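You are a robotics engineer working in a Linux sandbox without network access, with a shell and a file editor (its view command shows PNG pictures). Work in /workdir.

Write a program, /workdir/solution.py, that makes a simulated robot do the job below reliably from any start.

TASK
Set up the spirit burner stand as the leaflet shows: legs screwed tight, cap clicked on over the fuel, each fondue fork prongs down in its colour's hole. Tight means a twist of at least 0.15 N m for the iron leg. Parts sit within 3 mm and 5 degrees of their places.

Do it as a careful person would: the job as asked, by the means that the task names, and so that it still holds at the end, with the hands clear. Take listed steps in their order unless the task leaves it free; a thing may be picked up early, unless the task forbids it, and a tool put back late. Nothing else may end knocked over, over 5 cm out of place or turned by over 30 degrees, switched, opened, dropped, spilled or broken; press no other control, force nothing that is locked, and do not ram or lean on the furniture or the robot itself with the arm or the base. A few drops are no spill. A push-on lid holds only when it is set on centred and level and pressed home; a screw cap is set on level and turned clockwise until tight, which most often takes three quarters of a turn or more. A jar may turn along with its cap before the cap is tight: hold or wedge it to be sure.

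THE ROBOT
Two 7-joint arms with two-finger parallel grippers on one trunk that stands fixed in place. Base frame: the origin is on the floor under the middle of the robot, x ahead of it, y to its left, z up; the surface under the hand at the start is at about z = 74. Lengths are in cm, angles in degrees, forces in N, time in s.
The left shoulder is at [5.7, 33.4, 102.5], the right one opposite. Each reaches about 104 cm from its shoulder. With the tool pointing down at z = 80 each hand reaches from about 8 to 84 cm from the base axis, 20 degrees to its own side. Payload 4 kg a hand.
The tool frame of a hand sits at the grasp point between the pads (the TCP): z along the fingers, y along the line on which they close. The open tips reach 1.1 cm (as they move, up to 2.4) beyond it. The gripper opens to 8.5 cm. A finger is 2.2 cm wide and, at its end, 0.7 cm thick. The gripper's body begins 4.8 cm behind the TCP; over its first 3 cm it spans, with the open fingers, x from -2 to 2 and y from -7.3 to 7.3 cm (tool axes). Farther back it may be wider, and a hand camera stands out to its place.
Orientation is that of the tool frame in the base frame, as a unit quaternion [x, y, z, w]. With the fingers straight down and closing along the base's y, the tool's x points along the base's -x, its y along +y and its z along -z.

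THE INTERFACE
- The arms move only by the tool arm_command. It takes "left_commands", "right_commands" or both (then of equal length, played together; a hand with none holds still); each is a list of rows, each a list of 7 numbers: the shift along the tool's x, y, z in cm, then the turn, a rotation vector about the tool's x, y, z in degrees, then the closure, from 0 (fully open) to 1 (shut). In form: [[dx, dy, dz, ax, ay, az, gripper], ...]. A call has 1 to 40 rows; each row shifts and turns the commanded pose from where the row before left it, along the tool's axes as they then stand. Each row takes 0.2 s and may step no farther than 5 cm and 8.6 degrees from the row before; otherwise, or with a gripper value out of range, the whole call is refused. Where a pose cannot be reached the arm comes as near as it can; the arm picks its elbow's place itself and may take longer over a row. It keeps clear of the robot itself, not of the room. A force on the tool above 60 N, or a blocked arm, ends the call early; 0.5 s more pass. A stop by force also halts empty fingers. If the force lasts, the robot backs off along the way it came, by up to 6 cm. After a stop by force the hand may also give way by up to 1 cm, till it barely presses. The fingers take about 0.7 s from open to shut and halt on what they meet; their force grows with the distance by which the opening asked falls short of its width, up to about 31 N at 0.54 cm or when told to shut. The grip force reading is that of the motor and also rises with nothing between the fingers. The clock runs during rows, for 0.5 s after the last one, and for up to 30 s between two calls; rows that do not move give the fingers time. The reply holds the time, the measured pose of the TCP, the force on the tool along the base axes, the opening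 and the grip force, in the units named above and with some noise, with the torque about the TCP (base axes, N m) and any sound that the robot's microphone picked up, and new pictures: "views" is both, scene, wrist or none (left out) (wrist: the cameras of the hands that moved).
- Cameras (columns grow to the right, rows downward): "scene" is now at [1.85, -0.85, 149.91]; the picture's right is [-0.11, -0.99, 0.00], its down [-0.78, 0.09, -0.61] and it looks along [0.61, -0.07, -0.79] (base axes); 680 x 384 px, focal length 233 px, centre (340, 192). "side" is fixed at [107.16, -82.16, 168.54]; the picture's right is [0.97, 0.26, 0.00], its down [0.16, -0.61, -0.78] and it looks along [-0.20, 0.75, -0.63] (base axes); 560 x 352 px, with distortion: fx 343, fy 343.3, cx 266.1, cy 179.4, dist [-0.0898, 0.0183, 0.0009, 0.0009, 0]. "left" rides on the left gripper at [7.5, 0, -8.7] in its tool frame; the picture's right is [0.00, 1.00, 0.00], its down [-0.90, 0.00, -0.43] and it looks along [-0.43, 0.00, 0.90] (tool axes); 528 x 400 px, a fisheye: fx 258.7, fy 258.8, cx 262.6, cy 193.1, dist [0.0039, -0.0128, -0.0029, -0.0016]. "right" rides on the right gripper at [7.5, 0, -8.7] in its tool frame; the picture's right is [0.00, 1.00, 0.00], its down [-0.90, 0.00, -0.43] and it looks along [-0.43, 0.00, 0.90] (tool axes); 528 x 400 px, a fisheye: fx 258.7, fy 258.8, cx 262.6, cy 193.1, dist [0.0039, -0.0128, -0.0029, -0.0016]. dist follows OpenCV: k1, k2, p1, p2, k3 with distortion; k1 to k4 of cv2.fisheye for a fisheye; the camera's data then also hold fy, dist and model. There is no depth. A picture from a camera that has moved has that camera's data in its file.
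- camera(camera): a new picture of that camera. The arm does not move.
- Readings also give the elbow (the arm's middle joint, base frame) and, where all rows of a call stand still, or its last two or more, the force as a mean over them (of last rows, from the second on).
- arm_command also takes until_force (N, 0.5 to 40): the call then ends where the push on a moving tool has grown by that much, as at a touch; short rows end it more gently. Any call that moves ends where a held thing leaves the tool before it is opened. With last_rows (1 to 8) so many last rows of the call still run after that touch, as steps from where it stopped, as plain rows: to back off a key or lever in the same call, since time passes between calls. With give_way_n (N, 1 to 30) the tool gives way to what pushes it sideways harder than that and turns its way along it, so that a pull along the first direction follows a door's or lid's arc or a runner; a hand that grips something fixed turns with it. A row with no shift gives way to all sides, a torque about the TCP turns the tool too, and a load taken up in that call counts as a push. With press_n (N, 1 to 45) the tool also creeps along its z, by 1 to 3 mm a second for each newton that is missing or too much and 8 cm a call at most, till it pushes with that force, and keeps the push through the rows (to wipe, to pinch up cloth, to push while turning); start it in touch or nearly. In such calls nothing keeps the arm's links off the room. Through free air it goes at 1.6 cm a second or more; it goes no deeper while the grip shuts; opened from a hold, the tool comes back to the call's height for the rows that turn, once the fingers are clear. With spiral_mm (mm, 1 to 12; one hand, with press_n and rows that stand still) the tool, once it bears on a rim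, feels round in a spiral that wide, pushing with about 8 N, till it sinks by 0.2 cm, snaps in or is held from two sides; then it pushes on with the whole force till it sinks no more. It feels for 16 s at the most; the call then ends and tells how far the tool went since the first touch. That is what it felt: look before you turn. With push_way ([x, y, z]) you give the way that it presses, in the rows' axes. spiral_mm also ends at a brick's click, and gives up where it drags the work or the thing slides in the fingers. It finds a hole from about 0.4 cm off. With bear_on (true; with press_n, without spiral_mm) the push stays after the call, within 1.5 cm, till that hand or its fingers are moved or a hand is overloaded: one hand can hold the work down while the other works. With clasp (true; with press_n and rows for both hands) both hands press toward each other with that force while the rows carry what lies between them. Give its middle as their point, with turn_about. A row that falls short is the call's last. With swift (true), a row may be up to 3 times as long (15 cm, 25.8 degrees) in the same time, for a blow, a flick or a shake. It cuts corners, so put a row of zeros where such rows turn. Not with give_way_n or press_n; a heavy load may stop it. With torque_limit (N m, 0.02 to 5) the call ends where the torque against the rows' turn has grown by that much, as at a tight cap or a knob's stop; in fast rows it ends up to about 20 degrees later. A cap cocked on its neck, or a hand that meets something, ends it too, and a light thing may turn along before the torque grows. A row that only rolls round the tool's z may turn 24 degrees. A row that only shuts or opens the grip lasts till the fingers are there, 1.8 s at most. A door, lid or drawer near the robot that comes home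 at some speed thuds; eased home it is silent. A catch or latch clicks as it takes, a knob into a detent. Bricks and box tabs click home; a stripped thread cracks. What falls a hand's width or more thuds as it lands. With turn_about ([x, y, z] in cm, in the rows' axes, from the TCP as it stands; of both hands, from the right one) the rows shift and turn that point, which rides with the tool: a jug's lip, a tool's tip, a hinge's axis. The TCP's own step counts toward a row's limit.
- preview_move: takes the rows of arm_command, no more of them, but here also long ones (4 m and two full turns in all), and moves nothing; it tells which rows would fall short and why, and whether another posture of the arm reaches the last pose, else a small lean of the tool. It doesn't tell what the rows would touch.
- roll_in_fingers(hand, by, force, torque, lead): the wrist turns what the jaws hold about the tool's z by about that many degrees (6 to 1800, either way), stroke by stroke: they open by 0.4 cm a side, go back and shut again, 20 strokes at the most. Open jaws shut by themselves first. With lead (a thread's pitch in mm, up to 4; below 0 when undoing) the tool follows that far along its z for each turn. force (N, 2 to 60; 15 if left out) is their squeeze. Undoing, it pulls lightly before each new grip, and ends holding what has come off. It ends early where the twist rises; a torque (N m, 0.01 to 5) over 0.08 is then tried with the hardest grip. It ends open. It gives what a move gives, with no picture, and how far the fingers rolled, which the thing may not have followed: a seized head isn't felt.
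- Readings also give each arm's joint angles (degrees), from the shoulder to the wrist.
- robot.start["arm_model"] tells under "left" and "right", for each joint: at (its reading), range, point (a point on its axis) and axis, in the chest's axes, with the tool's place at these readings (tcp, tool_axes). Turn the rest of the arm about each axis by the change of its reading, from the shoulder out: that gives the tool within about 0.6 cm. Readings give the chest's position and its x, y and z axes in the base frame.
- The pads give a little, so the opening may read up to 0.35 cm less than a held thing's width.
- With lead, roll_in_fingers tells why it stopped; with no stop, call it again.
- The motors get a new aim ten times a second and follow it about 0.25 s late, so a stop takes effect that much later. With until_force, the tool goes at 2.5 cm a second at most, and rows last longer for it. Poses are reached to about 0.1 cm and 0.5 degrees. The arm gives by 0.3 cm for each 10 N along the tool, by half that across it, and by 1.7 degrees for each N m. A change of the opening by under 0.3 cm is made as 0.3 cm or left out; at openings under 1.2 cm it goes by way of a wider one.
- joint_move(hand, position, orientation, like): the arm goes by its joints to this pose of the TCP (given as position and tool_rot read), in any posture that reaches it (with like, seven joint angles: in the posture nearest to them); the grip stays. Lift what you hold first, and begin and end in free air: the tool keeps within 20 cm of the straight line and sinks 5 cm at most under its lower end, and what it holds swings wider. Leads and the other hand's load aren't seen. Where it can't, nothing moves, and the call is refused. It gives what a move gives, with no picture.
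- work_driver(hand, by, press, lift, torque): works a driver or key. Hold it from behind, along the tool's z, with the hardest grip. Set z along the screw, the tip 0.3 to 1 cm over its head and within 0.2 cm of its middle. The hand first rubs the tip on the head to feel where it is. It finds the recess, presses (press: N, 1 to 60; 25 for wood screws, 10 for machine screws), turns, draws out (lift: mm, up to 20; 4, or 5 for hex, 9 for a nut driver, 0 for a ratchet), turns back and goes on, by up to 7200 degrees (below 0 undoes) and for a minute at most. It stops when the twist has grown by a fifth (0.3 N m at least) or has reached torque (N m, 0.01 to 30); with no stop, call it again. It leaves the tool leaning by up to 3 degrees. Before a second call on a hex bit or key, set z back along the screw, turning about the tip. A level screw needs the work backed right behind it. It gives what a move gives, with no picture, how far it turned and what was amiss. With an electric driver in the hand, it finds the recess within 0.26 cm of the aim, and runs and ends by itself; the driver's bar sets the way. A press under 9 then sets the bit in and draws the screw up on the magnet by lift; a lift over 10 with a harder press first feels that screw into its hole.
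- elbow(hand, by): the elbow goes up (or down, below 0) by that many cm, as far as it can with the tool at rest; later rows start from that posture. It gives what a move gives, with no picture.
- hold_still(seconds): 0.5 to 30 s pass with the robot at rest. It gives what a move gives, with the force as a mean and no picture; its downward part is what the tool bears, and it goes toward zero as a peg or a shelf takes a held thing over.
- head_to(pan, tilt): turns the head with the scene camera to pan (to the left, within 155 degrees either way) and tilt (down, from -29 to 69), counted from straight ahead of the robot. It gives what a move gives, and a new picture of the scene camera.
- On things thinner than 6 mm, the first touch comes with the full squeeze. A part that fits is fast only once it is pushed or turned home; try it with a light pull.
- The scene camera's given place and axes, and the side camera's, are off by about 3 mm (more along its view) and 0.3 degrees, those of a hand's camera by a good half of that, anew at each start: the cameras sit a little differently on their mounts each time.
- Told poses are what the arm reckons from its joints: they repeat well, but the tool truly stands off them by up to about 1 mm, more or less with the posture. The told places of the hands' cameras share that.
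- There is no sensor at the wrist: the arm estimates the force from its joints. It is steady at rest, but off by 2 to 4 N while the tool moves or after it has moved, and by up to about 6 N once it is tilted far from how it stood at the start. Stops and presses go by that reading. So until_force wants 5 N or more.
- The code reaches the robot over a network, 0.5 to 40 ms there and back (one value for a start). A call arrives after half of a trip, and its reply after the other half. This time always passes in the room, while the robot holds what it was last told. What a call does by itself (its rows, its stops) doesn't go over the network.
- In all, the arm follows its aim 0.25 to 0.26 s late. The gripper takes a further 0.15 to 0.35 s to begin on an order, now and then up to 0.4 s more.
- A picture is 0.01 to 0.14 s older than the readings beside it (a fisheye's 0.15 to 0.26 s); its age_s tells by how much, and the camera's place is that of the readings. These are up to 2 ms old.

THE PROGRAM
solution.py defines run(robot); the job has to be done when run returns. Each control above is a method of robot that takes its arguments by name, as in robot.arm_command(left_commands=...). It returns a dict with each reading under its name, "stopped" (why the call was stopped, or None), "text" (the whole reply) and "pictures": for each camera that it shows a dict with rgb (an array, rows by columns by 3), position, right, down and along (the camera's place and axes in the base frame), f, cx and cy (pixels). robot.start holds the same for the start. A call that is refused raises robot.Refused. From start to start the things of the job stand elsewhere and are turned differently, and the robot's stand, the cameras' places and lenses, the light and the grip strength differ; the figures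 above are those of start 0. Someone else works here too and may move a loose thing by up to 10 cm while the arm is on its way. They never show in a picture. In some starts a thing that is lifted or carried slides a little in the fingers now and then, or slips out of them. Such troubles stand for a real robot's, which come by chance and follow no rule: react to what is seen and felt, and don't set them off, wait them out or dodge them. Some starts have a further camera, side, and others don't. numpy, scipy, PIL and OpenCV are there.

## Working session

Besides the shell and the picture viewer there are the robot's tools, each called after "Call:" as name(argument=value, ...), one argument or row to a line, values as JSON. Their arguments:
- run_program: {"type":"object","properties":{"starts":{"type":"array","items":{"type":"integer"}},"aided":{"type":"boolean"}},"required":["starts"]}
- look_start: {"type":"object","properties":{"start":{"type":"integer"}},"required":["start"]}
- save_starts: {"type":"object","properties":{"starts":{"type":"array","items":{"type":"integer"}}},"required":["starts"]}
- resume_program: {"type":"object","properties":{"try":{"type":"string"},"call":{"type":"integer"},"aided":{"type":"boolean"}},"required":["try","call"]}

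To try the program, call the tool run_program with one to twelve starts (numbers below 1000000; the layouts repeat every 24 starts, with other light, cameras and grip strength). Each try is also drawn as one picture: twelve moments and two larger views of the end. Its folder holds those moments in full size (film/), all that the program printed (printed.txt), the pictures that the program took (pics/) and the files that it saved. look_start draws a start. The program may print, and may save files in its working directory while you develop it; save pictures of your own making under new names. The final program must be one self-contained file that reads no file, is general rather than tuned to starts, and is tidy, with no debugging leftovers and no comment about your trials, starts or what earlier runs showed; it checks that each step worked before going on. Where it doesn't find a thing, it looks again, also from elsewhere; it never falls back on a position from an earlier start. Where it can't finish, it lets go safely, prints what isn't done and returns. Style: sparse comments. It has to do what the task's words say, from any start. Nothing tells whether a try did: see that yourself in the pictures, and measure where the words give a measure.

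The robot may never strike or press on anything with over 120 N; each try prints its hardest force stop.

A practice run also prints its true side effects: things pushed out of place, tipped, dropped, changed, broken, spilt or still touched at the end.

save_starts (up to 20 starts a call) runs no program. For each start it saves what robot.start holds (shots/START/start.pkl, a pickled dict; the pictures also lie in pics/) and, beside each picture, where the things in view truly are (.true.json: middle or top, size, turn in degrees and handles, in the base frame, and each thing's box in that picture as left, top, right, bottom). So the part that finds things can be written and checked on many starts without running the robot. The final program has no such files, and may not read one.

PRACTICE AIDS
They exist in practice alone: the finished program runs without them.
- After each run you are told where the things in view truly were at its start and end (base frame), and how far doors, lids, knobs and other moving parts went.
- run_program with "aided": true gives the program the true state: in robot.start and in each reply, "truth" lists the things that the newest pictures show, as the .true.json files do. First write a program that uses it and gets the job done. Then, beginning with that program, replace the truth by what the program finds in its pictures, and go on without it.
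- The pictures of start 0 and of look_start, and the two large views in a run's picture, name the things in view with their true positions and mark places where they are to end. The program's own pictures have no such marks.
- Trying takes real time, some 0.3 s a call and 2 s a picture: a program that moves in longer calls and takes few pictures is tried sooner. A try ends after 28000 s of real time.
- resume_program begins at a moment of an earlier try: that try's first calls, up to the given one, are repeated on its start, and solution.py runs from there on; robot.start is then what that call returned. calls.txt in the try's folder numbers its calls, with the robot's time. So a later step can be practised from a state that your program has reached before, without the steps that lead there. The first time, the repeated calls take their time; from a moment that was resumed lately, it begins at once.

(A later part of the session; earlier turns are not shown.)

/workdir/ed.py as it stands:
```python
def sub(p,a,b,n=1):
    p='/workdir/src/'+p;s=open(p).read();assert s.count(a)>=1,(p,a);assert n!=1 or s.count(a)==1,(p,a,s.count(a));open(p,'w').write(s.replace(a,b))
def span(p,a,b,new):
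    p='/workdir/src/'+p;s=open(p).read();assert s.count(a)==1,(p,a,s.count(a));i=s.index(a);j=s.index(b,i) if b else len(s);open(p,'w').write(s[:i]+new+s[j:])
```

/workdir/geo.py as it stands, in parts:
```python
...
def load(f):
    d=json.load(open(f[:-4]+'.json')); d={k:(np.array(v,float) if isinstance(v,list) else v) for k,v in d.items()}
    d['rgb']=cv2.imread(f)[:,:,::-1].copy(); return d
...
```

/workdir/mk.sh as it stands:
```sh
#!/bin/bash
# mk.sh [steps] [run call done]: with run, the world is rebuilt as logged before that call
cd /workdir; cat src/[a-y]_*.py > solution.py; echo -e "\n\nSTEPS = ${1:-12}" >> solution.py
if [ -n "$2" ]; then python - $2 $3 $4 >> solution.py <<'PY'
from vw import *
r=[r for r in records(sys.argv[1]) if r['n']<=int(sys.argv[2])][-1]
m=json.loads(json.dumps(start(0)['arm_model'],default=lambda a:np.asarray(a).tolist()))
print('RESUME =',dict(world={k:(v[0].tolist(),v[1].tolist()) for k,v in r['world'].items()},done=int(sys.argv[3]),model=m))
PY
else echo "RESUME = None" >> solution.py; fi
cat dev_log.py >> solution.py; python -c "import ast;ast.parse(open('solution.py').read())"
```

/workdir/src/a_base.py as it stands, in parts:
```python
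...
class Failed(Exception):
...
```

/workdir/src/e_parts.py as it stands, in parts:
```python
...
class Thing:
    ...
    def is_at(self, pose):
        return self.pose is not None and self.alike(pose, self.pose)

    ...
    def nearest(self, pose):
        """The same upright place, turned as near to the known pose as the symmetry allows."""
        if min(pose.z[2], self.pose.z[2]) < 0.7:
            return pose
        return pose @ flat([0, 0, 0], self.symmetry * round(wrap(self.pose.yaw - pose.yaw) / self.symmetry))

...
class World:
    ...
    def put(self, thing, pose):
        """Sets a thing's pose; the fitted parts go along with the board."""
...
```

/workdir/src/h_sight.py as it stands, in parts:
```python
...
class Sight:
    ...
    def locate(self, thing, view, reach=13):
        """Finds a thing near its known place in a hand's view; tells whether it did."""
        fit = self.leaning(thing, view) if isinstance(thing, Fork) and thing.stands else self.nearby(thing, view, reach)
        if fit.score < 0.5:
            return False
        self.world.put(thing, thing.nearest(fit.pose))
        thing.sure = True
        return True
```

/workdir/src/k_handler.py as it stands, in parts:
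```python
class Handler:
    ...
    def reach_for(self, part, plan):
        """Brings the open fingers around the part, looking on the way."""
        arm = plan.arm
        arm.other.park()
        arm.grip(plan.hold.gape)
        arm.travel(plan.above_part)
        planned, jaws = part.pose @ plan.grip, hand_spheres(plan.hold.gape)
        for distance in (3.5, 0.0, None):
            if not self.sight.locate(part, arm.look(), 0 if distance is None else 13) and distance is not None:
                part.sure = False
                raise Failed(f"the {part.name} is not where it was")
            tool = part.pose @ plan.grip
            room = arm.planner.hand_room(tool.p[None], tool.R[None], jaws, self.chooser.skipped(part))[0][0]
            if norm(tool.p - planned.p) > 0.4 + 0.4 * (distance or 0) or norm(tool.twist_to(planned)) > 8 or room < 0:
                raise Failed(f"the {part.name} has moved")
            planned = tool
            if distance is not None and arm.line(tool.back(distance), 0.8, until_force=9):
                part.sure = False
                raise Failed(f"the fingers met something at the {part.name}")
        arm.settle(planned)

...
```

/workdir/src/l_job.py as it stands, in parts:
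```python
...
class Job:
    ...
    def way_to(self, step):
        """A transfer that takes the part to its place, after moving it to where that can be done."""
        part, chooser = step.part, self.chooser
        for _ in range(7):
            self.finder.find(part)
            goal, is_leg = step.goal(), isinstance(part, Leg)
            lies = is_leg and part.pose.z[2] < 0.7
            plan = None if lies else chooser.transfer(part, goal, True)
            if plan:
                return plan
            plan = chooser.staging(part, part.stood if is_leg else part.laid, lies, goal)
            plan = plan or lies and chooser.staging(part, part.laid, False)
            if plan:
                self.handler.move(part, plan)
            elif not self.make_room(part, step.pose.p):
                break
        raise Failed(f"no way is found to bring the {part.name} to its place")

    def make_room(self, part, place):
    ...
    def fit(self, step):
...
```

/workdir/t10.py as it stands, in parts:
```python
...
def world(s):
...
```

```bash
cd /workdir && cat t41.py; ls runs | tail -30; cat src/f_plan.py
```

```text
# locate scores against truth
from vw import *
import re
out=[]
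for d in sorted(glob.glob(f'runs/{sys.argv[1]}_*')):
    f=open(d+'/views.pkl','rb');w=World();TH={t.name:t for t in w.things}
    while True:
        try: r=pickle.load(f)
        except EOFError: break
        if r['kind']!='locate' or not r['truth']: continue
        t=TH[r['name']];p=Pose(*r['pose'])
        key={'board':'fondue board','caquelon':'small caquelon'}.get(t.name,t.name.replace(' fork',' dipping fork'))
        key='iron leg' if isinstance(t,Leg) else key
        c=p@{Leg:4.7*UP,Fork:11*UP,Pot:vec(3.45,0,3.4),Board:vec(3.75,0,3.5)}.get(type(t),t.middle)
        e=min([norm(c-x['centre']) for x in r['truth'] if x['name']==key] or [99])
        out.append((d[5:],r['n'],t.name,round(r['score'],2),len(r['edges']),round(e,1)))
good=[o for o in out if o[5]<1];bad=[o for o in out if o[5]>=1]
print(len(good),len(bad))
print('good but low');[print('  ',o) for o in good if o[3]<.64 or o[4]<50]
print('bad but high');[print('  ',o) for o in bad if o[3]>=.5]
024_start8
024_start9
025_start0
025_start1
025_start10
025_start11
025_start13
025_start14
025_start4
025_start9
026_start1
026_start16
026_start17
026_start18
026_start19
026_start20
026_start21
026_start22
026_start23
026_start9
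027_start12
027_start16
027_start17
027_start2
027_start20
027_start23
027_start5
027_start6
027_start7
027_start9


SWIVELS = (-30, -5, -55, -80, 20)
TRUNK = (Solid([-25, -17, 0], [9, 17, 165]), drum(7, 0, 109, (6, 33.3)), drum(7, 0, 109, (6, -33.3)))
PALM = np.array([(0, y, -6.8, 2.3) for y in (-1, 1)]
                + [(x, y, -10.4, 3.3) for x in (-2.7, 1.3) for y in (-1.6, 1.6)]
                + [(x, 0, -10.4, 2.9) for x in (5.5, 8)]
                + [(x, y, -15.2, 3.5) for x in (2, 5) for y in (-2.2, 2.2)]
                + [(0, 0, -15, 5), (0, 0, -19.5, 5.2), (0, 0, -24, 5.5)])
ROUGH_HAND = np.array([(0, 0, -3, 6.5), (2, 0, -12, 9), (0, 0, -22, 7)])


def hand_spheres(opening, load=None):
    """Rows of x, y, z and radius in the tool frame: both fingers, the palm and what is held."""
    half, tip = opening / 2, finger_tip(opening)
    finger = np.array([(x, half + 0.38, tip - z, 0.38) for x in (-0.85, 0, 0.85) for z in (0.28, 1.4, 2.7)]
                      + [(0, half + 0.8, tip - 1.7, 0.7), (0, half + 0.9, tip - 3.1, 0.8),
                         (-0.8, half + 1, tip - 4.8, 1.3), (0.8, half + 1, tip - 4.8, 1.3),
                         (0, half + 2, tip - 5.2, 1.5), (0, half / 2 + 3.3, -6.3, 2.1)])
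    held = np.zeros((0, 4)) if load is None else np.c_[load.in_tool @ load.part.skin, 0 * load.part.skin[:, 0]]
    return np.concatenate([finger, finger * [1, -1, 1, 1], PALM, held])


def carried(spheres, p, R):
    return p[..., None, :] + spheres[:, :3] @ np.swapaxes(R, -1, -2)


class Load:
    def __init__(self, part, in_tool, hold):
        self.part, self.in_tool, self.hold, self.fast = part, in_tool, hold, False


class Planner:
    """Finds postures and ways for one arm among the things and past the other arm."""

    def __init__(self, hand, chain, world):
        self.chain, self.world = chain, world
        side = 1 if hand == "left" else -1
        self.parked = self.like(Pose([34, 56 * side, 107], tool_axes(100 * side)), vec(0, 0, -30, 0, 0, 90, 0))

    def pose(self, q):
        _, _, p, R = self.chain.forward(q[None])
        return Pose(p[0], R[0])

    def like(self, pose, q):
        """The joint angles for a pose in the same posture as q."""
        return self.chain.inverse(pose.p[None], pose.R[None], q[2], q[5] < 0)[0][0]

    def links(self, q):
        """Spheres along the upper arm, forearm and hand, and the tool's pose."""
        joints, _, p, R = self.chain.forward(q)
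        shoulder, elbow, wrist = (joints[:, None, j] for j in (1, 3, 5))
        upper = shoulder + (elbow - shoulder) * vec(0.3, 0.55, 0.8, 1)[:, None]
        fore = elbow + (wrist - elbow) * vec(0.25, 0.5, 0.75, 1)[:, None]
        radii = np.r_[8, 8, 8, 8.5, 7, 7, 7, 7.5, ROUGH_HAND[:, 3]]
        return np.concatenate([upper, fore, carried(ROUGH_HAND, p, R)], 1), radii, p, R

    def arm_room(self, q, others):
        points, radii, p, R = self.links(q)
        gap = self.world.room(points[:, 2:8], radii[2:8])
        for solid in TRUNK:
            gap = np.minimum(gap, (solid.distance(HERE, points[:, 5:]) - radii[5:]).min(1))
        gap = np.minimum(gap, (points[:, :8, 2] - radii[:8]).min(1) - TABLE - 4)
        own = norm(points[:, 8:, None] - points[:, None, :2]) - radii[8:, None] - radii[:2]
        other = norm(points[:, :, None] - others[:, :3]) - radii[:, None] - others[:, 3]
        return np.min([gap, own.min((1, 2)), other.min((1, 2)) - 1], 0), p, R

    def hand_room(self, p, R, spheres, skip, most=4.0):
        points = carried(spheres, p, R)
        return self.world.room(points, spheres[:, 3], skip, most), (points[..., 2] - spheres[:, 3]).min(-1) - TABLE

    def postures(self, runs, hands, others, near, skip=()):
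        """The cost and the first joint angles of the best posture that lasts through each run of poses.

        Hands gives, for each pose of a run, the hand's spheres and the room that they need.
        """
        p, R = (np.array([[getattr(pose, key) for pose in run] for run in runs]) for key in "pR")
        cost, best = np.full(len(runs), np.inf), np.zeros((len(runs), 7))
        span = norm(p + R @ self.chain.wrist_in_tool - self.chain.points[1])
        live = np.flatnonzero(((span > 25) & (span < 72.7)).all(1))
        tight = np.zeros(len(runs))
        for i, (spheres, need) in enumerate(hands):
            gap, height = self.hand_room(p[live, i], R[live, i], spheres, skip)
            tight[live] = np.maximum(tight[live], 0.6 / (0.3 + np.maximum(gap - need, 0)))
            live = live[(gap >= need) & (height > -0.05)]
        for swivel, flip in itertools.product(SWIVELS if len(live) else (), (False, True)):
            q, exact = self.chain.inverse(p[live].reshape(-1, 3), R[live].reshape(-1, 3, 3), swivel, flip)
            q, exact = q.reshape(len(live), -1, 7), exact.reshape(len(live), -1).all(1)
            margin, bend = self.chain.margin(q).min((1, 2)), np.abs(q[..., 5]).min(1)
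            good = np.flatnonzero(exact & (margin > 3) & (bend > 12) & (np.ptp(q, axis=1).max(1) < 45))
            if not len(good):
                continue
            gap = self.arm_room(q[good].reshape(-1, 7), others)[0].reshape(len(good), -1).min(1)
            price = (12 / margin[good] + 12 / bend[good] + abs(swivel + 30) / 60 + 0.4 * flip + tight[live[good]]
                     + joint_distance(q[good, 0], near) / 200 + np.where(gap > 0.5, 1 / (0.5 + np.abs(gap)), np.inf))
            better = price < cost[live[good]]
            cost[live[good[better]]], best[live[good[better]]] = price[better], q[good[better], 0]
        return cost, best


class Roadmap:
    """Ways between two postures, through postures around them; each link is checked when first needed."""

    def __init__(self, planner, start, goal, opening, load, others):
        self.planner, self.spheres, self.load, self.others = planner, hand_spheres(opening, load), load, others
        self.nodes, self.known = np.array([start, goal]), {}
        self.at_ends, self.ends = self.measures(self.nodes)
        self.wanted = vec(10, 1, 3 if load else 9, self.at_ends[:, 3].min() - 6)

    def measures(self, q):
        """The hand's and the arm's room, the height over the table and how level the load is; the tool's place."""
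        arm_gap, p, R = self.planner.arm_room(q, self.others)
        gap, height = self.planner.hand_room(p, R, self.spheres, [self.load.part] if self.load else [], 10.0)
        lean = np.zeros(len(q))
        if self.load and isinstance(self.load.part, (Round, Ring, Pot)):
            lean = np.degrees(np.arccos(np.clip((R @ self.load.in_tool.z)[:, 2], -1, 1)))
        return np.c_[gap, arm_gap, height, -lean], p

    def room(self, q):
        """The hand's room in each posture, 0 in a bad one; less is asked near the ends."""
        found, p = self.measures(q)
        ramps = self.at_ends + vec(-0.3, -0.3, -0.3, 99) + vec(0.12, 0.05, 0.3, 0) * norm(p[:, None] - self.ends)[..., None]
        enough = found >= np.minimum(self.wanted, ramps.min(1))
        return np.where(enough[:, 0], 10, found[:, 0]) * enough[:, 1:].all(1)

    def add(self, p, R, swivel, flip):
        chain = self.planner.chain
        q, exact = chain.inverse(p, R, swivel, flip)
        q = q[exact & (chain.margin(q).min(1) > 3) & (np.abs(q[:, 5]) > 8) & (np.abs(p[:, 1]) < 64)]
        self.nodes = np.r_[self.nodes, q[self.room(q) > 1] if len(q) else q]

    def add_exits(self, q):
        """Postures above one, and back along its fingers."""
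        pose = self.planner.pose(q)
        p = np.array([pose.back(back).p + up * UP for back in (0, 6, 12) for up in (0, 4, 9, 15, 22, 30)][1:])
        self.add(p, np.broadcast_to(pose.R, (len(p), 3, 3)), q[2], q[5] < 0)

    def scatter(self, count, rng):
        """Postures above and around the straight way between the ends."""
        start, goal = self.nodes[:2]
        a, b = self.planner.pose(start), self.planner.pose(goal)
        part, turned = np.clip(rng.uniform(-0.3, 1.3, count) + rng.normal(0, 0.15, (2, count)), 0, 1)
        wild = (rng.random(count) < 0.6) * rng.random(count)
        p = a.p + part[:, None] * (b.p - a.p) + wild[:, None] * rng.normal(0, 14, (count, 3)) * [1, 1, 0]
        p[:, 2] = np.minimum(p[:, 2] + 34 * rng.random(count) ** 2, 122)
        R = np.where((rng.random(count) < 0.5)[:, None, None],
                     a.R @ Rotation.from_rotvec(turned[:, None] * a.twist_to(b), degrees=True).as_matrix(),
                     self.planner.chain.forward(start + turned[:, None] * (goal - start))[3])
        R = Rotation.from_rotvec((wild ** 2 * rng.uniform(-4, 4, count))[:, None] * UP).as_matrix() @ R
        swivel = start[2] + part * (goal[2] - start[2]) + wild * rng.normal(0, 25, count)
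        self.add(p, R, swivel, np.where(rng.random(count) < part, goal[5], start[5]) < 0)

    def shortest(self, least):
        """The corners of the shortest way with that much room, or None."""
        length = joint_distance(self.nodes[:, None], self.nodes)
        length = 12 + length + length ** 2 / 300
        length[:, self.room(self.nodes) < least] = np.inf
        for (i, j), room in self.known.items():
            length[i, j] = length[j, i] = length[i, j] if room >= least else np.inf
        for _ in range(60):
            before = dijkstra(length, indices=1, return_predecessors=True)[1]
            if before[0] < 0:
                break
            way = [0]
            while way[-1] != 1:
                way.append(before[way[-1]])
            for i, j in zip(way, way[1:]):
                if (i, j) not in self.known:
                    self.known[i, j] = self.room(joint_line(*self.nodes[[i, j]])).min()
                if self.known[i, j] < least:
                    length[i, j] = length[j, i] = np.inf
                    near = joint_distance(self.nodes[:, None], self.nodes[[i, j]]) < 25
                    length[np.ix_(near[:, 0], near[:, 1])] += 5
                    length[np.ix_(near[:, 1], near[:, 0])] += 5
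                    break
            else:
                return self.nodes[way]
        return None

    def tightened(self, way, least):
        for i in [*range(1, len(way) - 1)] * 2:
            direct = joint_line(way[i - 1], way[i + 1])
            pull = direct[np.argmin(joint_distance(direct, way[i]))] - way[i]
            for corner in way[i] + vec(0.7, 0.45, 0.2)[:, None] * pull:
                if self.room(np.r_[joint_line(way[i - 1], corner), joint_line(corner, way[i + 1])]).min() >= least:
                    way[i] = corner
                    break
        return way

    def stops(self, way):
        """Postures along the way, the closer together the less room there is: a long swing strays."""
        found = []
        for q in map(joint_line, way, way[1:]):
            stride = 6 + 5 * np.clip((self.measures(q)[0][:, :3] + [0, 6, 0]).min(1), 0, 10)
            done = np.r_[0, np.cumsum(joint_distance(q[0], q[1]) / stride[1:])]
            parts = np.interp(np.linspace(0, done[-1], int(done[-1]) + 2)[1:], done, np.linspace(0, 1, len(q)))
            found += list(q[0] + parts[:, None] * (q[-1] - q[0]))
        return found

    def route(self, rng, planned=()):
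        """The postures to pass through, those planned if they still serve; none if no way is found."""
        way = [self.nodes[0], *planned]
        if planned and self.room(np.concatenate(list(map(joint_line, way, way[1:])))).min() > 1.2:
            return planned
        self.add_exits(self.nodes[0])
        self.add_exits(self.nodes[1])
        for least, count in ((4, 100), (4, 200), (3, 200), (2, 200), (2, 200), (1.5, 300), (1.2, 300)):
            self.scatter(count, rng)
            way = self.shortest(least)
            if way is not None:
                return self.stops(self.tightened(way, least))
        return []


def joint_distance(a, b):
    return norm((a - b) * [1, 1, 0.6, 0.8, 0.5, 0.6, 0.35])


def joint_line(a, b):
    return np.linspace(a, b, int(joint_distance(a, b) / 1.5) + 3)
```

```bash
cd /workdir && cat > t42.py <<'E'
# edge counts of accepted locates, by kind
from vw import *
import collections
out=collections.defaultdict(list)
for d in sorted(glob.glob('runs/02[5-7]_*')):
    f=open(d+'/views.pkl','rb');w=World();TH={t.name:t for t in w.things}
    while True:
        try: r=pickle.load(f)
        except EOFError: break
        if r['kind']!='locate' or r['score']<.5: continue
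        out[type(TH[r['name']]).__name__].append(len(r['edges']))
for k,v in out.items(): print(k,len(v),np.percentile(v,[0,1,5,25,50]), (np.array(v)<50).sum())
E
python t42.py; grep -h "locate leg.*True" runs/02[5-7]_*/log.txt | awk '{split($6,a,"/"); if (a[2]<55) print}' | head -30
```

```text
Cap 148 [117. 118. 122. 127. 128.] 0
Fork 912 [ 15.    64.   100.55 129.   144.  ] 7
Tin 162 [60. 60. 60. 60. 60.] 0
Cup 173 [ 95. 108. 108. 114. 141.] 0
Leg 901 [ 13.  82. 101. 109. 124.] 4
Board 77 [ 79.   79.  180.6 235.  286. ] 0
Ring 136 [133.   133.35 135.   153.   162.  ] 0
Pot 173 [105.   112.88 125.2  140.   151.  ] 0
[55s c45]   locate leg 1 True 0.91/137 at [51.06  5.41 75.25] by [-0.59  0.28  0.  ] 0.6deg
[64s c52]   locate leg 3 True 0.89/139 at [83.45 14.4  75.25] by [ 0.69 -0.09 -0.  ] 11.0deg
[70s c56]   locate leg 2 True 0.92/145 at [39.82 18.79 75.25] by [-0.21 -0.04  0.  ] 1.4deg
[99s c71]   locate leg 1 True 0.82/121 at [51.12  5.32 75.25] by [ 0.06 -0.09 -0.  ] 0.1deg
[103s c74]   locate leg 1 True 0.80/116 at [51.09  5.31 75.25] by [-0.03 -0.    0.  ] 0.0deg
[106s c77]   locate leg 1 True 0.73/119 at [51.03  5.32 75.25] by [-0.06  0.01 -0.  ] 0.0deg
[130s c99]   locate leg 1 True 0.82/136 at [49.23  9.34 75.25] by [ 0.08  0.08 -0.  ] 0.3deg
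[386s c291]   locate leg 1 True 0.92/136 at [43.65  5.92 75.25] by [-5.58 -3.42  0.  ] 7.5deg
[410s c305]   locate leg 1 True 0.86/107 at [43.62  5.86 75.25] by [-0.04 -0.05 -0.  ] 0.1deg
[414s c308]   locate leg 1 True 0.73/100 at [43.56  5.75 75.25] by [-0.06 -0.11 -0.  ] 0.1deg
[417s c311]   locate leg 1 True 0.70/105 at [43.71  6.02 75.25] by [ 0.15  0.26 -0.  ] 1.0deg
[447s c335]   locate leg 1 True 0.77/102 at [48.97 -2.91 78.7 ] by [-0.03  0.09 -0.  ] 0.0deg
[454s c340]   locate leg 1 True 0.75/106 at [48.9 -2.9 78.7] by [-0.07  0.01 -0.  ] 0.0deg
[458s c343]   locate leg 1 True 0.77/115 at [48.9  -2.94 78.7 ] by [-0.   -0.04 -0.  ] 0.0deg
[461s c346]   locate leg 1 True 0.87/125 at [48.92 -2.97 78.7 ] by [ 0.02 -0.03  0.  ] 0.0deg
[605s c369]   locate leg 1 True 0.59/110 at [71.44 13.35 80.7 ] by [ 0.01 -0.02  0.  ] 0.0deg
[626s c379]   locate leg 2 True 0.94/127 at [39.79 18.71 75.25] by [-0.03 -0.09 -0.  ] 0.2deg
[630s c382]   locate leg 2 True 0.99/112 at [39.83 18.72 75.25] by [ 0.04  0.01 -0.  ] 0.0deg
[633s c385]   locate leg 2 True 0.78/101 at [39.85 18.71 75.25] by [ 0.01 -0.01  0.  ] 0.1deg
[663s c409]   locate leg 2 True 0.97/117 at [48.96  9.   78.7 ] by [-0.04  0.   -0.  ] 0.0deg
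[670s c414]   locate leg 2 True 0.71/106 at [48.92  9.   78.7 ] by [-0.05 -0.01  0.  ] 120.0deg
[674s c417]   locate leg 2 True 0.75/115 at [48.92  9.   78.7 ] by [0.   0.01 0.  ] 0.0deg
[677s c420]   locate leg 2 True 0.83/122 at [48.95  9.04 78.7 ] by [0.03 0.03 0.  ] 0.0deg
[829s c447]   locate leg 2 True 0.61/109 at [62.25 19.64 80.7 ] by [-0.02  0.06  0.  ] 0.0deg
[845s c457]   locate leg 3 True 0.97/138 at [83.42 14.22 75.25] by [-0.03 -0.19 -0.  ] 0.4deg
[849s c460]   locate leg 3 True 0.94/114 at [83.42 14.26 75.25] by [-0.01  0.04  0.  ] 0.1deg
[852s c463]   locate leg 3 True 0.79/111 at [83.46 14.27 75.25] by [0.04 0.01 0.  ] 0.2deg
[876s c484]   locate leg 3 True 0.94/128 at [48.97  5.54 75.25] by [ 0.12 -0.2  -0.  ] 0.6deg
[884s c489]   locate leg 3 True 0.98/142 at [48.94  5.5  75.25] by [-0.03 -0.04 -0.  ] 0.1deg
[887s c492]   locate leg 3 True 0.93/142 at [48.96  5.56 75.25] by [ 0.02  0.06 -0.  ] 0.0deg
```

```bash
cd /workdir && for f in runs/02[5-7]_*/log.txt; do awk -v f=$f '/locate .* True/{for(i=1;i<=NF;i++) if($i=="True"){split($(i+1),a,"/"); if (a[2]<60) print f, $0}}' $f; done
```

```text
runs/025_start10/log.txt [1392s c748]   locate green fork True 0.71/17 at [47.31 -6.97 93.55] by [-0.29  0.06  0.  ] 0.0deg
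runs/025_start10/log.txt [1392s c748]   locate blue fork True 1.00/15 at [50.6  -8.78 93.55] by [-0.63 -0.06  0.  ] 0.0deg
runs/025_start11/log.txt [1754s c930]   locate blue fork True 0.65/40 at [40.96 18.1  75.3 ] by [ 0.32  0.25 -0.  ] 2.7deg
runs/025_start14/log.txt [267s c202]   locate leg 1 True 1.00/13 at [39.12 21.82 75.25] by [-0.  0.  0.] 0.3deg
runs/025_start9/log.txt [564s c316]   locate leg 2 True 0.85/55 at [ 55.08 -21.39  75.25] by [-0. -0.  0.] 0.1deg
runs/025_start9/log.txt [567s c319]   locate leg 2 True 0.76/25 at [ 55.18 -21.4   75.25] by [ 0.1  -0.01  0.  ] 1.9deg
runs/026_start16/log.txt [1496s c805]   locate blue fork True 1.00/22 at [45.22  9.36 93.47] by [-0.72 -1.39 -0.08] 8.0deg
runs/026_start20/log.txt [1726s c944]   locate yellow fork True 0.92/48 at [ 60.37 -16.41  93.56] by [ 0.06 -0.51  0.01] 1.4deg
runs/026_start20/log.txt [1726s c944]   locate green fork True 1.00/19 at [ 63.37 -13.3   93.55] by [ 0.44 -0.42  0.  ] 2.8deg
runs/027_start2/log.txt [502s c280]   locate leg 2 True 0.83/53 at [ 69.09 -21.6   75.25] by [0.04 0.03 0.  ] 0.8deg
runs/027_start2/log.txt [1520s c860]   locate green fork True 1.00/27 at [62.1   8.77 93.54] by [ 0.71  0.5  -0.01] 2.9deg
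runs/027_start23/log.txt [735s c375]   locate leg 1 True 0.71/41 at [63.48  8.32 77.25] by [ 0.41 -2.92 -0.  ] 50.5deg
runs/027_start23/log.txt [905s c468]   locate leg 1 True 0.52/42 at [51.41 -6.72 75.25] by [0.31 0.82 0.  ] 11.5deg
runs/027_start5/log.txt [1158s c684]   locate leg 3 True 0.53/55 at [ 57.98 -27.76  78.7 ] by [-0.02 -0.76 -0.  ] 90.0deg
```

```bash
cd /workdir && cat > /tmp/e.py <<'E'
from ed import *
sub('h_sight.py','''        if fit.score < 0.5:
            return False
        self.world.put(thing, thing.nearest(fit.pose))''','''        fitted = [leg for leg in self.world.legs if leg.home and leg is not thing and isinstance(thing, Leg)]
        if fit.score < 0.5 or fit.count < 45 or any(leg.is_at(fit.pose) for leg in fitted):
            return False
        self.world.put(thing, thing.nearest(fit.pose))''')
sub('l_job.py','''                break
        raise Failed(f"no way is found''','''                break
        part.sure = False
        raise Failed(f"no way is found''')
E
PYTHONPATH=. python /tmp/e.py && ./mk.sh 12 && echo ok
```

```text
ok
```

Call:
run_program(
  starts=[17,20,23,3,8,15,19,21],
  aided=true,
)

```text
start 17: the program ran to its end; ended at 1747 s after 1006 calls; force stops 0; side effects: none; picture: runs/028_start17/film.png
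truly, at the start (base frame, cm): fondue board middle [64.5, -9.2, 77.5], turned 90.0 degrees; burner cup middle [52.2, 36.8, 75.2], turned -118.0 degrees; fuel tin middle [70.1, 33.5, 75.4], turned 107.0 degrees; pot ring middle [65.3, -33.2, 74.7], turned -177.0 degrees; small caquelon middle [48.9, -40.1, 77.4], turned -90.0 degrees; red dipping fork middle [69.0, 12.9, 76.1], turned 87.0 degrees; yellow dipping fork middle [69.2, 17.1, 76.1], turned 87.0 degrees; green dipping fork middle [69.4, 21.3, 76.1], turned 87.0 degrees; blue dipping fork middle [69.6, 25.5, 76.1], turned 87.0 degrees; iron leg middle [81.3, 3.4, 75.3], turned 74.0 degrees; iron leg middle [83.3, -26.5, 75.3], turned -59.0 degrees; iron leg middle [50.0, -12.6, 75.3], turned 78.0 degrees; burner cap middle [29.6, 22.8, 75.1], turned -19.0 degrees; leaflet middle [35.7, -3.9, 87.3], turned 87.0 degrees; fork rest middle [71.3, 19.1, 75.0], turned 87.0 degrees
truly, at the end (base frame, cm): fondue board middle [64.4, -9.3, 77.5], turned 90.0 degrees; burner cup middle [64.4, -13.1, 77.2], turned 98.0 degrees; fuel tin middle [64.4, -13.1, 77.8], turned 130.0 degrees; pot ring middle [64.4, -13.0, 85.3], turned -150.0 degrees; small caquelon middle [67.1, -15.2, 88.9], turned -40.0 degrees; red dipping fork middle [71.1, 1.4, 87.0], turned 90.0 degrees; yellow dipping fork middle [67.0, 1.6, 87.0], turned 105.0 degrees; green dipping fork middle [63.0, 1.6, 87.0], turned 105.0 degrees; blue dipping fork middle [58.4, 1.0, 87.0], turned -1.0 degrees; iron leg middle [67.5, -18.6, 80.7], turned 67.0 degrees; iron leg middle [67.6, -7.5, 80.7], turned -122.0 degrees; iron leg middle [58.0, -13.0, 80.7], turned 79.0 degrees; burner cap middle [64.4, -13.1, 78.5], turned -35.0 degrees
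1478 s: the green fork slipped out of the fingers
1638 s: the blue fork slipped out of the fingers
end 1747 s, cpu 52 s, calls 1006

start 20: the program ran to its end; ended at 1704 s after 910 calls; force stops 0; side effects: none; picture: runs/028_start20/film.png
truly, at the start (base frame, cm): fondue board middle [53.6, -7.4, 77.5], turned -41.0 degrees; burner cup middle [73.7, -49.6, 75.2], turned -74.0 degrees; fuel tin middle [71.9, -42.0, 75.4], turned 114.0 degrees; pot ring middle [61.5, 35.0, 74.7], turned -112.0 degrees; small caquelon middle [85.5, 29.9, 77.4], turned 86.0 degrees; red dipping fork middle [55.1, -29.1, 76.1], turned -89.0 degrees; yellow dipping fork middle [55.1, -33.3, 76.1], turned -89.0 degrees; green dipping fork middle [55.2, -37.5, 76.1], turned -89.0 degrees; blue dipping fork middle [55.2, -41.7, 76.1], turned -89.0 degrees; iron leg middle [56.6, 17.3, 75.3], turned 142.0 degrees; iron leg middle [42.7, 20.1, 75.3], turned 105.0 degrees; iron leg middle [69.6, 19.7, 75.3], turned 162.0 degrees; burner cap middle [75.9, -31.6, 75.1], turned -129.0 degrees; fork rest middle [53.2, -35.4, 75.0], turned -89.0 degrees
truly, at the end (base frame, cm): fondue board middle [53.5, -7.3, 77.5], turned -42.0 degrees; burner cup middle [50.7, -4.8, 77.2], turned -26.0 degrees; fuel tin middle [50.8, -4.9, 77.8], turned 160.0 degrees; pot ring middle [50.6, -4.8, 85.3], turned -162.0 degrees; small caquelon middle [47.1, -5.5, 88.9], turned -172.0 degrees; red dipping fork middle [58.2, -18.9, 87.0], turned 93.0 degrees; yellow dipping fork middle [60.1, -16.6, 87.0], turned -12.0 degrees; green dipping fork middle [63.3, -13.4, 87.0], turned 49.0 degrees; blue dipping fork middle [66.2, -10.3, 87.0], turned 63.0 degrees; iron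 leg middle [52.7, -10.9, 80.7], turned 81.0 degrees; iron leg middle [55.0, -0.1, 80.7], turned 82.0 degrees; iron leg middle [44.5, -3.6, 80.7], turned 68.0 degrees; burner cap middle [50.7, -4.8, 78.5], turned -102.0 degrees; fork rest middle [53.9, -35.5, 75.0], turned -90.0 degrees
1116 s: the caquelon does not go into its place
1584 s: the fingers met something at the blue fork
end 1704 s, cpu 130 s, calls 909

start 23: the program ran to its end; ended at 1490 s after 777 calls; force stops 0; side effects: none; picture: runs/028_start23/film.png
truly, at the start (base frame, cm): fondue board middle [61.6, 0.1, 77.5], turned -93.0 degrees; burner cup middle [90.8, -27.5, 75.2], turned -111.0 degrees; fuel tin middle [78.9, 3.8, 75.4], turned -11.0 degrees; pot ring middle [54.9, 41.3, 74.7], turned 47.0 degrees; small caquelon middle [80.9, 43.4, 77.4], turned -50.0 degrees; red dipping fork middle [64.8, -20.8, 76.1], turned -84.0 degrees; yellow dipping fork middle [65.2, -24.9, 76.1], turned -84.0 degrees; green dipping fork middle [65.6, -29.1, 76.1], turned -84.0 degrees; blue dipping fork middle [66.0, -33.3, 76.1], turned -84.0 degrees; iron leg middle [75.6, 19.5, 75.3], turned 86.0 degrees; iron leg middle [61.0, 25.3, 75.3], turned 159.0 degrees; iron leg middle [47.1, -1.3, 75.3], turned 98.0 degrees; burner cap middle [58.5, -43.6, 75.1], turned -58.0 degrees; fork rest middle [63.4, -27.2, 75.0], turned -84.0 degrees
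truly, at the end (base frame, cm): fondue board middle [61.5, 0.2, 77.5], turned -93.0 degrees; burner cup middle [61.8, 4.0, 77.2], turned -18.0 degrees; fuel tin middle [61.7, 4.1, 77.8], turned 44.0 degrees; pot ring middle [61.7, 4.0, 85.3], turned -93.0 degrees; small caquelon middle [59.1, 6.3, 88.9], turned 137.0 degrees; red dipping fork middle [55.7, -10.0, 87.0], turned 102.0 degrees; yellow dipping fork middle [65.2, -25.0, 76.1], turned -84.0 degrees; green dipping fork middle [44.0, -1.2, 74.5], turned -30.0 degrees; blue dipping fork middle [48.0, -28.2, 74.5], turned 30.0 degrees; iron leg middle [58.3, -1.4, 80.7], turned 77.0 degrees; iron leg middle [58.8, 9.6, 80.7], turned 87.0 degrees; iron leg middle [68.1, 3.6, 80.7], turned 72.0 degrees; burner cap middle [61.8, 4.0, 78.5], turned -20.0 degrees
1377 s: no way is found to bring the yellow fork to its place
1394 s: no way is found to bring the yellow fork to its place
1408 s: no way is found to bring the yellow fork to its place
1423 s: no way is found to bring the yellow fork to its place
1437 s: no way is found to bring the yellow fork to its place
1451 s: no way is found to bring the yellow fork to its place
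1466 s: no way is found to bring the yellow fork to its place
1480 s: no way is found to bring the yellow fork to its place
Not done: fit the yellow fork; fit the green fork; fit the blue fork; check the stand
end 1490 s, cpu 157 s, calls 777

start 3: the program ran to its end; ended at 1378 s after 718 calls; force stops 0; side effects: none; picture: runs/028_start3/film.png
truly, at the start (base frame, cm): fondue board middle [56.3, 2.9, 77.5], turned 8.0 degrees; burner cup middle [78.4, -37.2, 75.2], turned 92.0 degrees; fuel tin middle [79.6, -16.5, 75.4], turned 102.0 degrees; pot ring middle [58.3, 41.0, 74.7], turned -94.0 degrees; small caquelon middle [81.6, 40.7, 77.4], turned -45.0 degrees; red dipping fork middle [53.4, -14.6, 76.1], turned -81.0 degrees; yellow dipping fork middle [54.0, -18.8, 76.1], turned -81.0 degrees; green dipping fork middle [54.7, -22.9, 76.1], turned -81.0 degrees; blue dipping fork middle [55.4, -27.1, 76.1], turned -81.0 degrees; iron leg middle [45.1, 19.1, 75.3], turned 104.0 degrees; iron leg middle [38.7, 22.7, 75.3], turned -70.0 degrees; iron leg middle [57.3, 21.3, 75.3], turned 48.0 degrees; burner cap middle [58.7, -43.9, 75.1], turned -179.0 degrees; fork rest middle [52.4, -21.2, 75.0], turned -81.0 degrees
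truly, at the end (base frame, cm): fondue board middle [56.2, 2.9, 77.5], turned 8.0 degrees; burner cup middle [52.4, 2.4, 77.2], turned 175.0 degrees; fuel tin middle [52.3, 2.4, 77.8], turned -175.0 degrees; pot ring middle [52.5, 2.4, 85.3], turned -112.0 degrees; small caquelon middle [50.7, -0.6, 88.9], turned -121.0 degrees; red dipping fork middle [67.7, -2.2, 87.0], turned 6.0 degrees; yellow dipping fork middle [67.2, 1.7, 87.0], turned 7.0 degrees; green dipping fork middle [66.4, 5.5, 87.0], turned -8.0 degrees; blue dipping fork middle [65.9, 9.6, 87.0], turned -8.0 degrees; iron leg middle [47.4, -1.6, 80.7], turned 176.0 degrees; iron leg middle [51.6, 8.7, 80.7], turned -75.0 degrees; iron leg middle [58.4, -0.1, 80.7], turned 39.0 degrees; burner cap middle [52.4, 2.4, 78.5], turned -126.0 degrees
end 1378 s, cpu 42 s, calls 718

start 8: the program ran to its end; ended at 1357 s after 666 calls; force stops 0; side effects: none; picture: runs/028_start8/film.png
truly, at the start (base frame, cm): fondue board middle [49.3, 4.7, 77.5], turned -2.0 degrees; burner cup middle [72.5, 7.6, 75.2], turned -149.0 degrees; fuel tin middle [75.3, -11.7, 75.4], turned 151.0 degrees; pot ring middle [48.9, 36.1, 74.7], turned 78.0 degrees; small caquelon middle [79.9, 48.9, 77.4], turned 63.0 degrees; red dipping fork middle [55.7, -15.1, 76.1], turned -83.0 degrees; yellow dipping fork middle [56.2, -19.3, 76.1], turned -83.0 degrees; green dipping fork middle [56.7, -23.4, 76.1], turned -83.0 degrees; blue dipping fork middle [57.2, -27.6, 76.1], turned -83.0 degrees; iron leg middle [73.6, 25.7, 75.3], turned 108.0 degrees; iron leg middle [39.7, 20.4, 75.3], turned 154.0 degrees; iron leg middle [74.1, 15.9, 75.3], turned -7.0 degrees; burner cap middle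 [78.2, -31.2, 75.1], turned -49.0 degrees; fork rest middle [54.5, -21.6, 75.0], turned -83.0 degrees
truly, at the end (base frame, cm): fondue board middle [49.3, 4.7, 77.5], turned -2.0 degrees; burner cup middle [45.4, 4.9, 77.2], turned -178.0 degrees; fuel tin middle [45.3, 4.9, 77.8], turned -105.0 degrees; pot ring middle [48.9, 36.1, 74.7], turned 78.0 degrees; small caquelon middle [79.9, 48.9, 77.4], turned 63.0 degrees; red dipping fork middle [55.7, -15.1, 76.1], turned -83.0 degrees; yellow dipping fork middle [56.2, -19.3, 76.1], turned -83.0 degrees; green dipping fork middle [56.7, -23.4, 76.1], turned -83.0 degrees; blue dipping fork middle [57.2, -27.6, 76.1], turned -83.0 degrees; iron leg middle [48.0, 3.3, 80.2], turned -152.0 degrees; iron leg middle [45.8, 11.2, 80.7], turned 169.0 degrees; iron leg middle [39.8, 1.9, 80.7], turned -172.0 degrees; burner cap middle [45.4, 4.9, 78.5], turned -46.0 degrees
222 s: the burner cap slipped out of the fingers
944 s: the leg does not get tight
965 s: the leg 3 is not where it was
986 s: no way is found to bring the leg 3 to its place
1169 s: no way is found to bring the leg 3 to its place
1211 s: no way is found to bring the leg 3 to its place
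1243 s: no way is found to bring the leg 3 to its place
1283 s: the leg 3 is not where it was
1339 s: no way is found to bring the leg 3 to its place
Not done: fit the leg 3; fit the pot ring; fit the caquelon; fit the red fork; fit the yellow fork; fit the green fork; fit the blue fork; check the stand
end 1356 s, cpu 69 s, calls 666

start 15: the program ran to its end; ended at 1336 s after 726 calls; force stops 0; side effects: none; picture: runs/028_start15/film.png
truly, at the start (base frame, cm): fondue board middle [45.9, 2.6, 77.5], turned -60.0 degrees; burner cup middle [66.1, -11.6, 75.2], turned -178.0 degrees; fuel tin middle [74.9, -32.2, 75.4], turned -68.0 degrees; pot ring middle [48.4, 41.8, 74.7], turned 84.0 degrees; small caquelon middle [77.1, 43.2, 77.4], turned -70.0 degrees; red dipping fork middle [60.6, -19.5, 76.1], turned -98.0 degrees; yellow dipping fork middle [59.9, -23.6, 76.1], turned -98.0 degrees; green dipping fork middle [59.3, -27.8, 76.1], turned -98.0 degrees; blue dipping fork middle [58.7, -32.0, 76.1], turned -98.0 degrees; iron leg middle [79.1, 21.6, 75.3], turned 84.0 degrees; iron leg middle [38.8, 25.7, 75.3], turned -100.0 degrees; iron leg middle [49.1, 26.2, 75.3], turned 164.0 degrees; burner cap middle [53.4, -40.4, 75.1], turned 176.0 degrees; fork rest middle [57.7, -25.4, 75.0], turned -98.0 degrees
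truly, at the end (base frame, cm): fondue board middle [45.9, 2.5, 77.5], turned -59.0 degrees; burner cup middle [44.0, 5.8, 77.2], turned -146.0 degrees; fuel tin middle [43.8, 5.9, 77.8], turned -34.0 degrees; pot ring middle [44.0, 5.8, 85.3], turned 60.0 degrees; small caquelon middle [40.4, 6.5, 88.9], turned 170.0 degrees; red dipping fork middle [45.7, -10.2, 87.0], turned -45.0 degrees; yellow dipping fork middle [49.3, -8.2, 87.0], turned -30.0 degrees; green dipping fork middle [52.7, -6.3, 87.0], turned -31.0 degrees; blue dipping fork middle [56.4, -4.3, 87.0], turned -15.0 degrees; iron leg middle [38.4, 8.9, 80.7], turned 82.0 degrees; iron leg middle [49.5, 9.0, 80.7], turned -158.0 degrees; iron leg middle [44.0, -0.6, 80.7], turned -105.0 degrees; burner cap middle [44.0, 5.8, 78.5], turned -135.0 degrees
684 s: the leg 3 has moved
end 1336 s, cpu 33 s, calls 726

start 19: the program ran to its end; ended at 1633 s after 882 calls; force stops 0; side effects: none; picture: runs/028_start19/film.png
truly, at the start (base frame, cm): fondue board middle [61.6, -3.3, 77.5], turned 39.0 degrees; burner cup middle [48.4, 19.5, 75.2], turned -145.0 degrees; fuel tin middle [48.0, 30.5, 75.4], turned 8.0 degrees; pot ring middle [76.7, -44.7, 74.7], turned -46.0 degrees; small caquelon middle [50.1, -41.6, 77.4], turned 81.0 degrees; red dipping fork middle [67.3, 21.4, 76.1], turned 78.0 degrees; yellow dipping fork middle [68.2, 25.5, 76.1], turned 78.0 degrees; green dipping fork middle [69.0, 29.6, 76.1], turned 78.0 degrees; blue dipping fork middle [69.8, 33.7, 76.1], turned 78.0 degrees; iron leg middle [84.1, -10.3, 75.3], turned 33.0 degrees; iron leg middle [69.6, -25.3, 75.3], turned -44.0 degrees; iron leg middle [51.4, -23.6, 78.7], turned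 77.0 degrees; burner cap middle [38.4, 26.8, 75.1], turned -165.0 degrees; leaflet middle [33.2, -3.5, 87.3], turned 91.0 degrees; fork rest middle [70.5, 27.1, 75.0], turned 78.0 degrees
truly, at the end (base frame, cm): fondue board middle [61.4, -3.4, 77.5], turned 38.0 degrees; burner cup middle [58.5, -5.7, 77.2], turned -149.0 degrees; fuel tin middle [58.5, -5.8, 77.8], turned -10.0 degrees; pot ring middle [58.5, -5.7, 85.3], turned 38.0 degrees; small caquelon middle [58.5, -9.3, 88.9], turned -92.0 degrees; red dipping fork middle [73.7, -2.2, 87.0], turned 9.0 degrees; yellow dipping fork middle [71.2, 1.0, 87.0], turned 9.0 degrees; green dipping fork middle [68.7, 4.2, 87.0], turned 8.0 degrees; blue dipping fork middle [66.2, 7.4, 87.0], turned 8.0 degrees; iron leg middle [56.1, -11.6, 80.7], turned 88.0 degrees; iron leg middle [54.5, -0.6, 80.7], turned -72.0 degrees; iron leg middle [64.8, -4.8, 80.7], turned 85.0 degrees; burner cap middle [58.5, -5.7, 78.5], turned 156.0 degrees
end 1633 s, cpu 45 s, calls 882

start 21: the program ran to its end; ended at 1497 s after 809 calls; force stops 0; side effects: none; picture: runs/028_start21/film.png
truly, at the start (base frame, cm): fondue board middle [54.8, -5.7, 77.5], turned 172.0 degrees; burner cup middle [81.1, -11.9, 75.2], turned 136.0 degrees; fuel tin middle [83.7, -32.5, 75.4], turned -163.0 degrees; pot ring middle [54.0, 41.5, 74.7], turned -31.0 degrees; small caquelon middle [83.2, 36.3, 77.4], turned -102.0 degrees; red dipping fork middle [68.2, -22.9, 76.1], turned -90.0 degrees; yellow dipping fork middle [68.2, -27.1, 76.1], turned -90.0 degrees; green dipping fork middle [68.2, -31.3, 76.1], turned -90.0 degrees; blue dipping fork middle [68.2, -35.5, 76.1], turned -90.0 degrees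; iron leg middle [62.0, 17.1, 75.3], turned 161.0 degrees; iron leg middle [44.9, 16.7, 75.3], turned 170.0 degrees; iron leg middle [75.2, 14.3, 75.3], turned -107.0 degrees; burner cap middle [60.3, -46.5, 75.1], turned -41.0 degrees; fork rest middle [66.2, -29.2, 75.0], turned -90.0 degrees
truly, at the end (base frame, cm): fondue board middle [54.7, -5.7, 77.5], turned 172.0 degrees; burner cup middle [58.4, -6.1, 77.2], turned -128.0 degrees; fuel tin middle [58.2, -6.1, 77.8], turned -60.0 degrees; pot ring middle [58.4, -6.2, 85.3], turned 52.0 degrees; small caquelon middle [61.0, -3.9, 88.9], turned 42.0 degrees; red dipping fork middle [45.3, 2.1, 87.0], turned 127.0 degrees; yellow dipping fork middle [44.8, -1.9, 87.0], turned 128.0 degrees; green dipping fork middle [44.5, -6.0, 87.0], turned 112.0 degrees; blue dipping fork middle [43.0, -9.5, 87.0], turned -157.0 degrees; iron leg middle [64.3, -3.7, 80.7], turned 172.0 degrees; iron leg middle [57.6, -12.5, 80.7], turned 159.0 degrees; iron leg middle [53.3, -2.3, 80.7], turned 176.0 degrees; burner cap middle [58.4, -6.1, 78.5], turned -8.0 degrees
734 s: the leg 3 slipped out of the fingers
1240 s: the yellow fork has moved
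end 1497 s, cpu 40 s, calls 809
```

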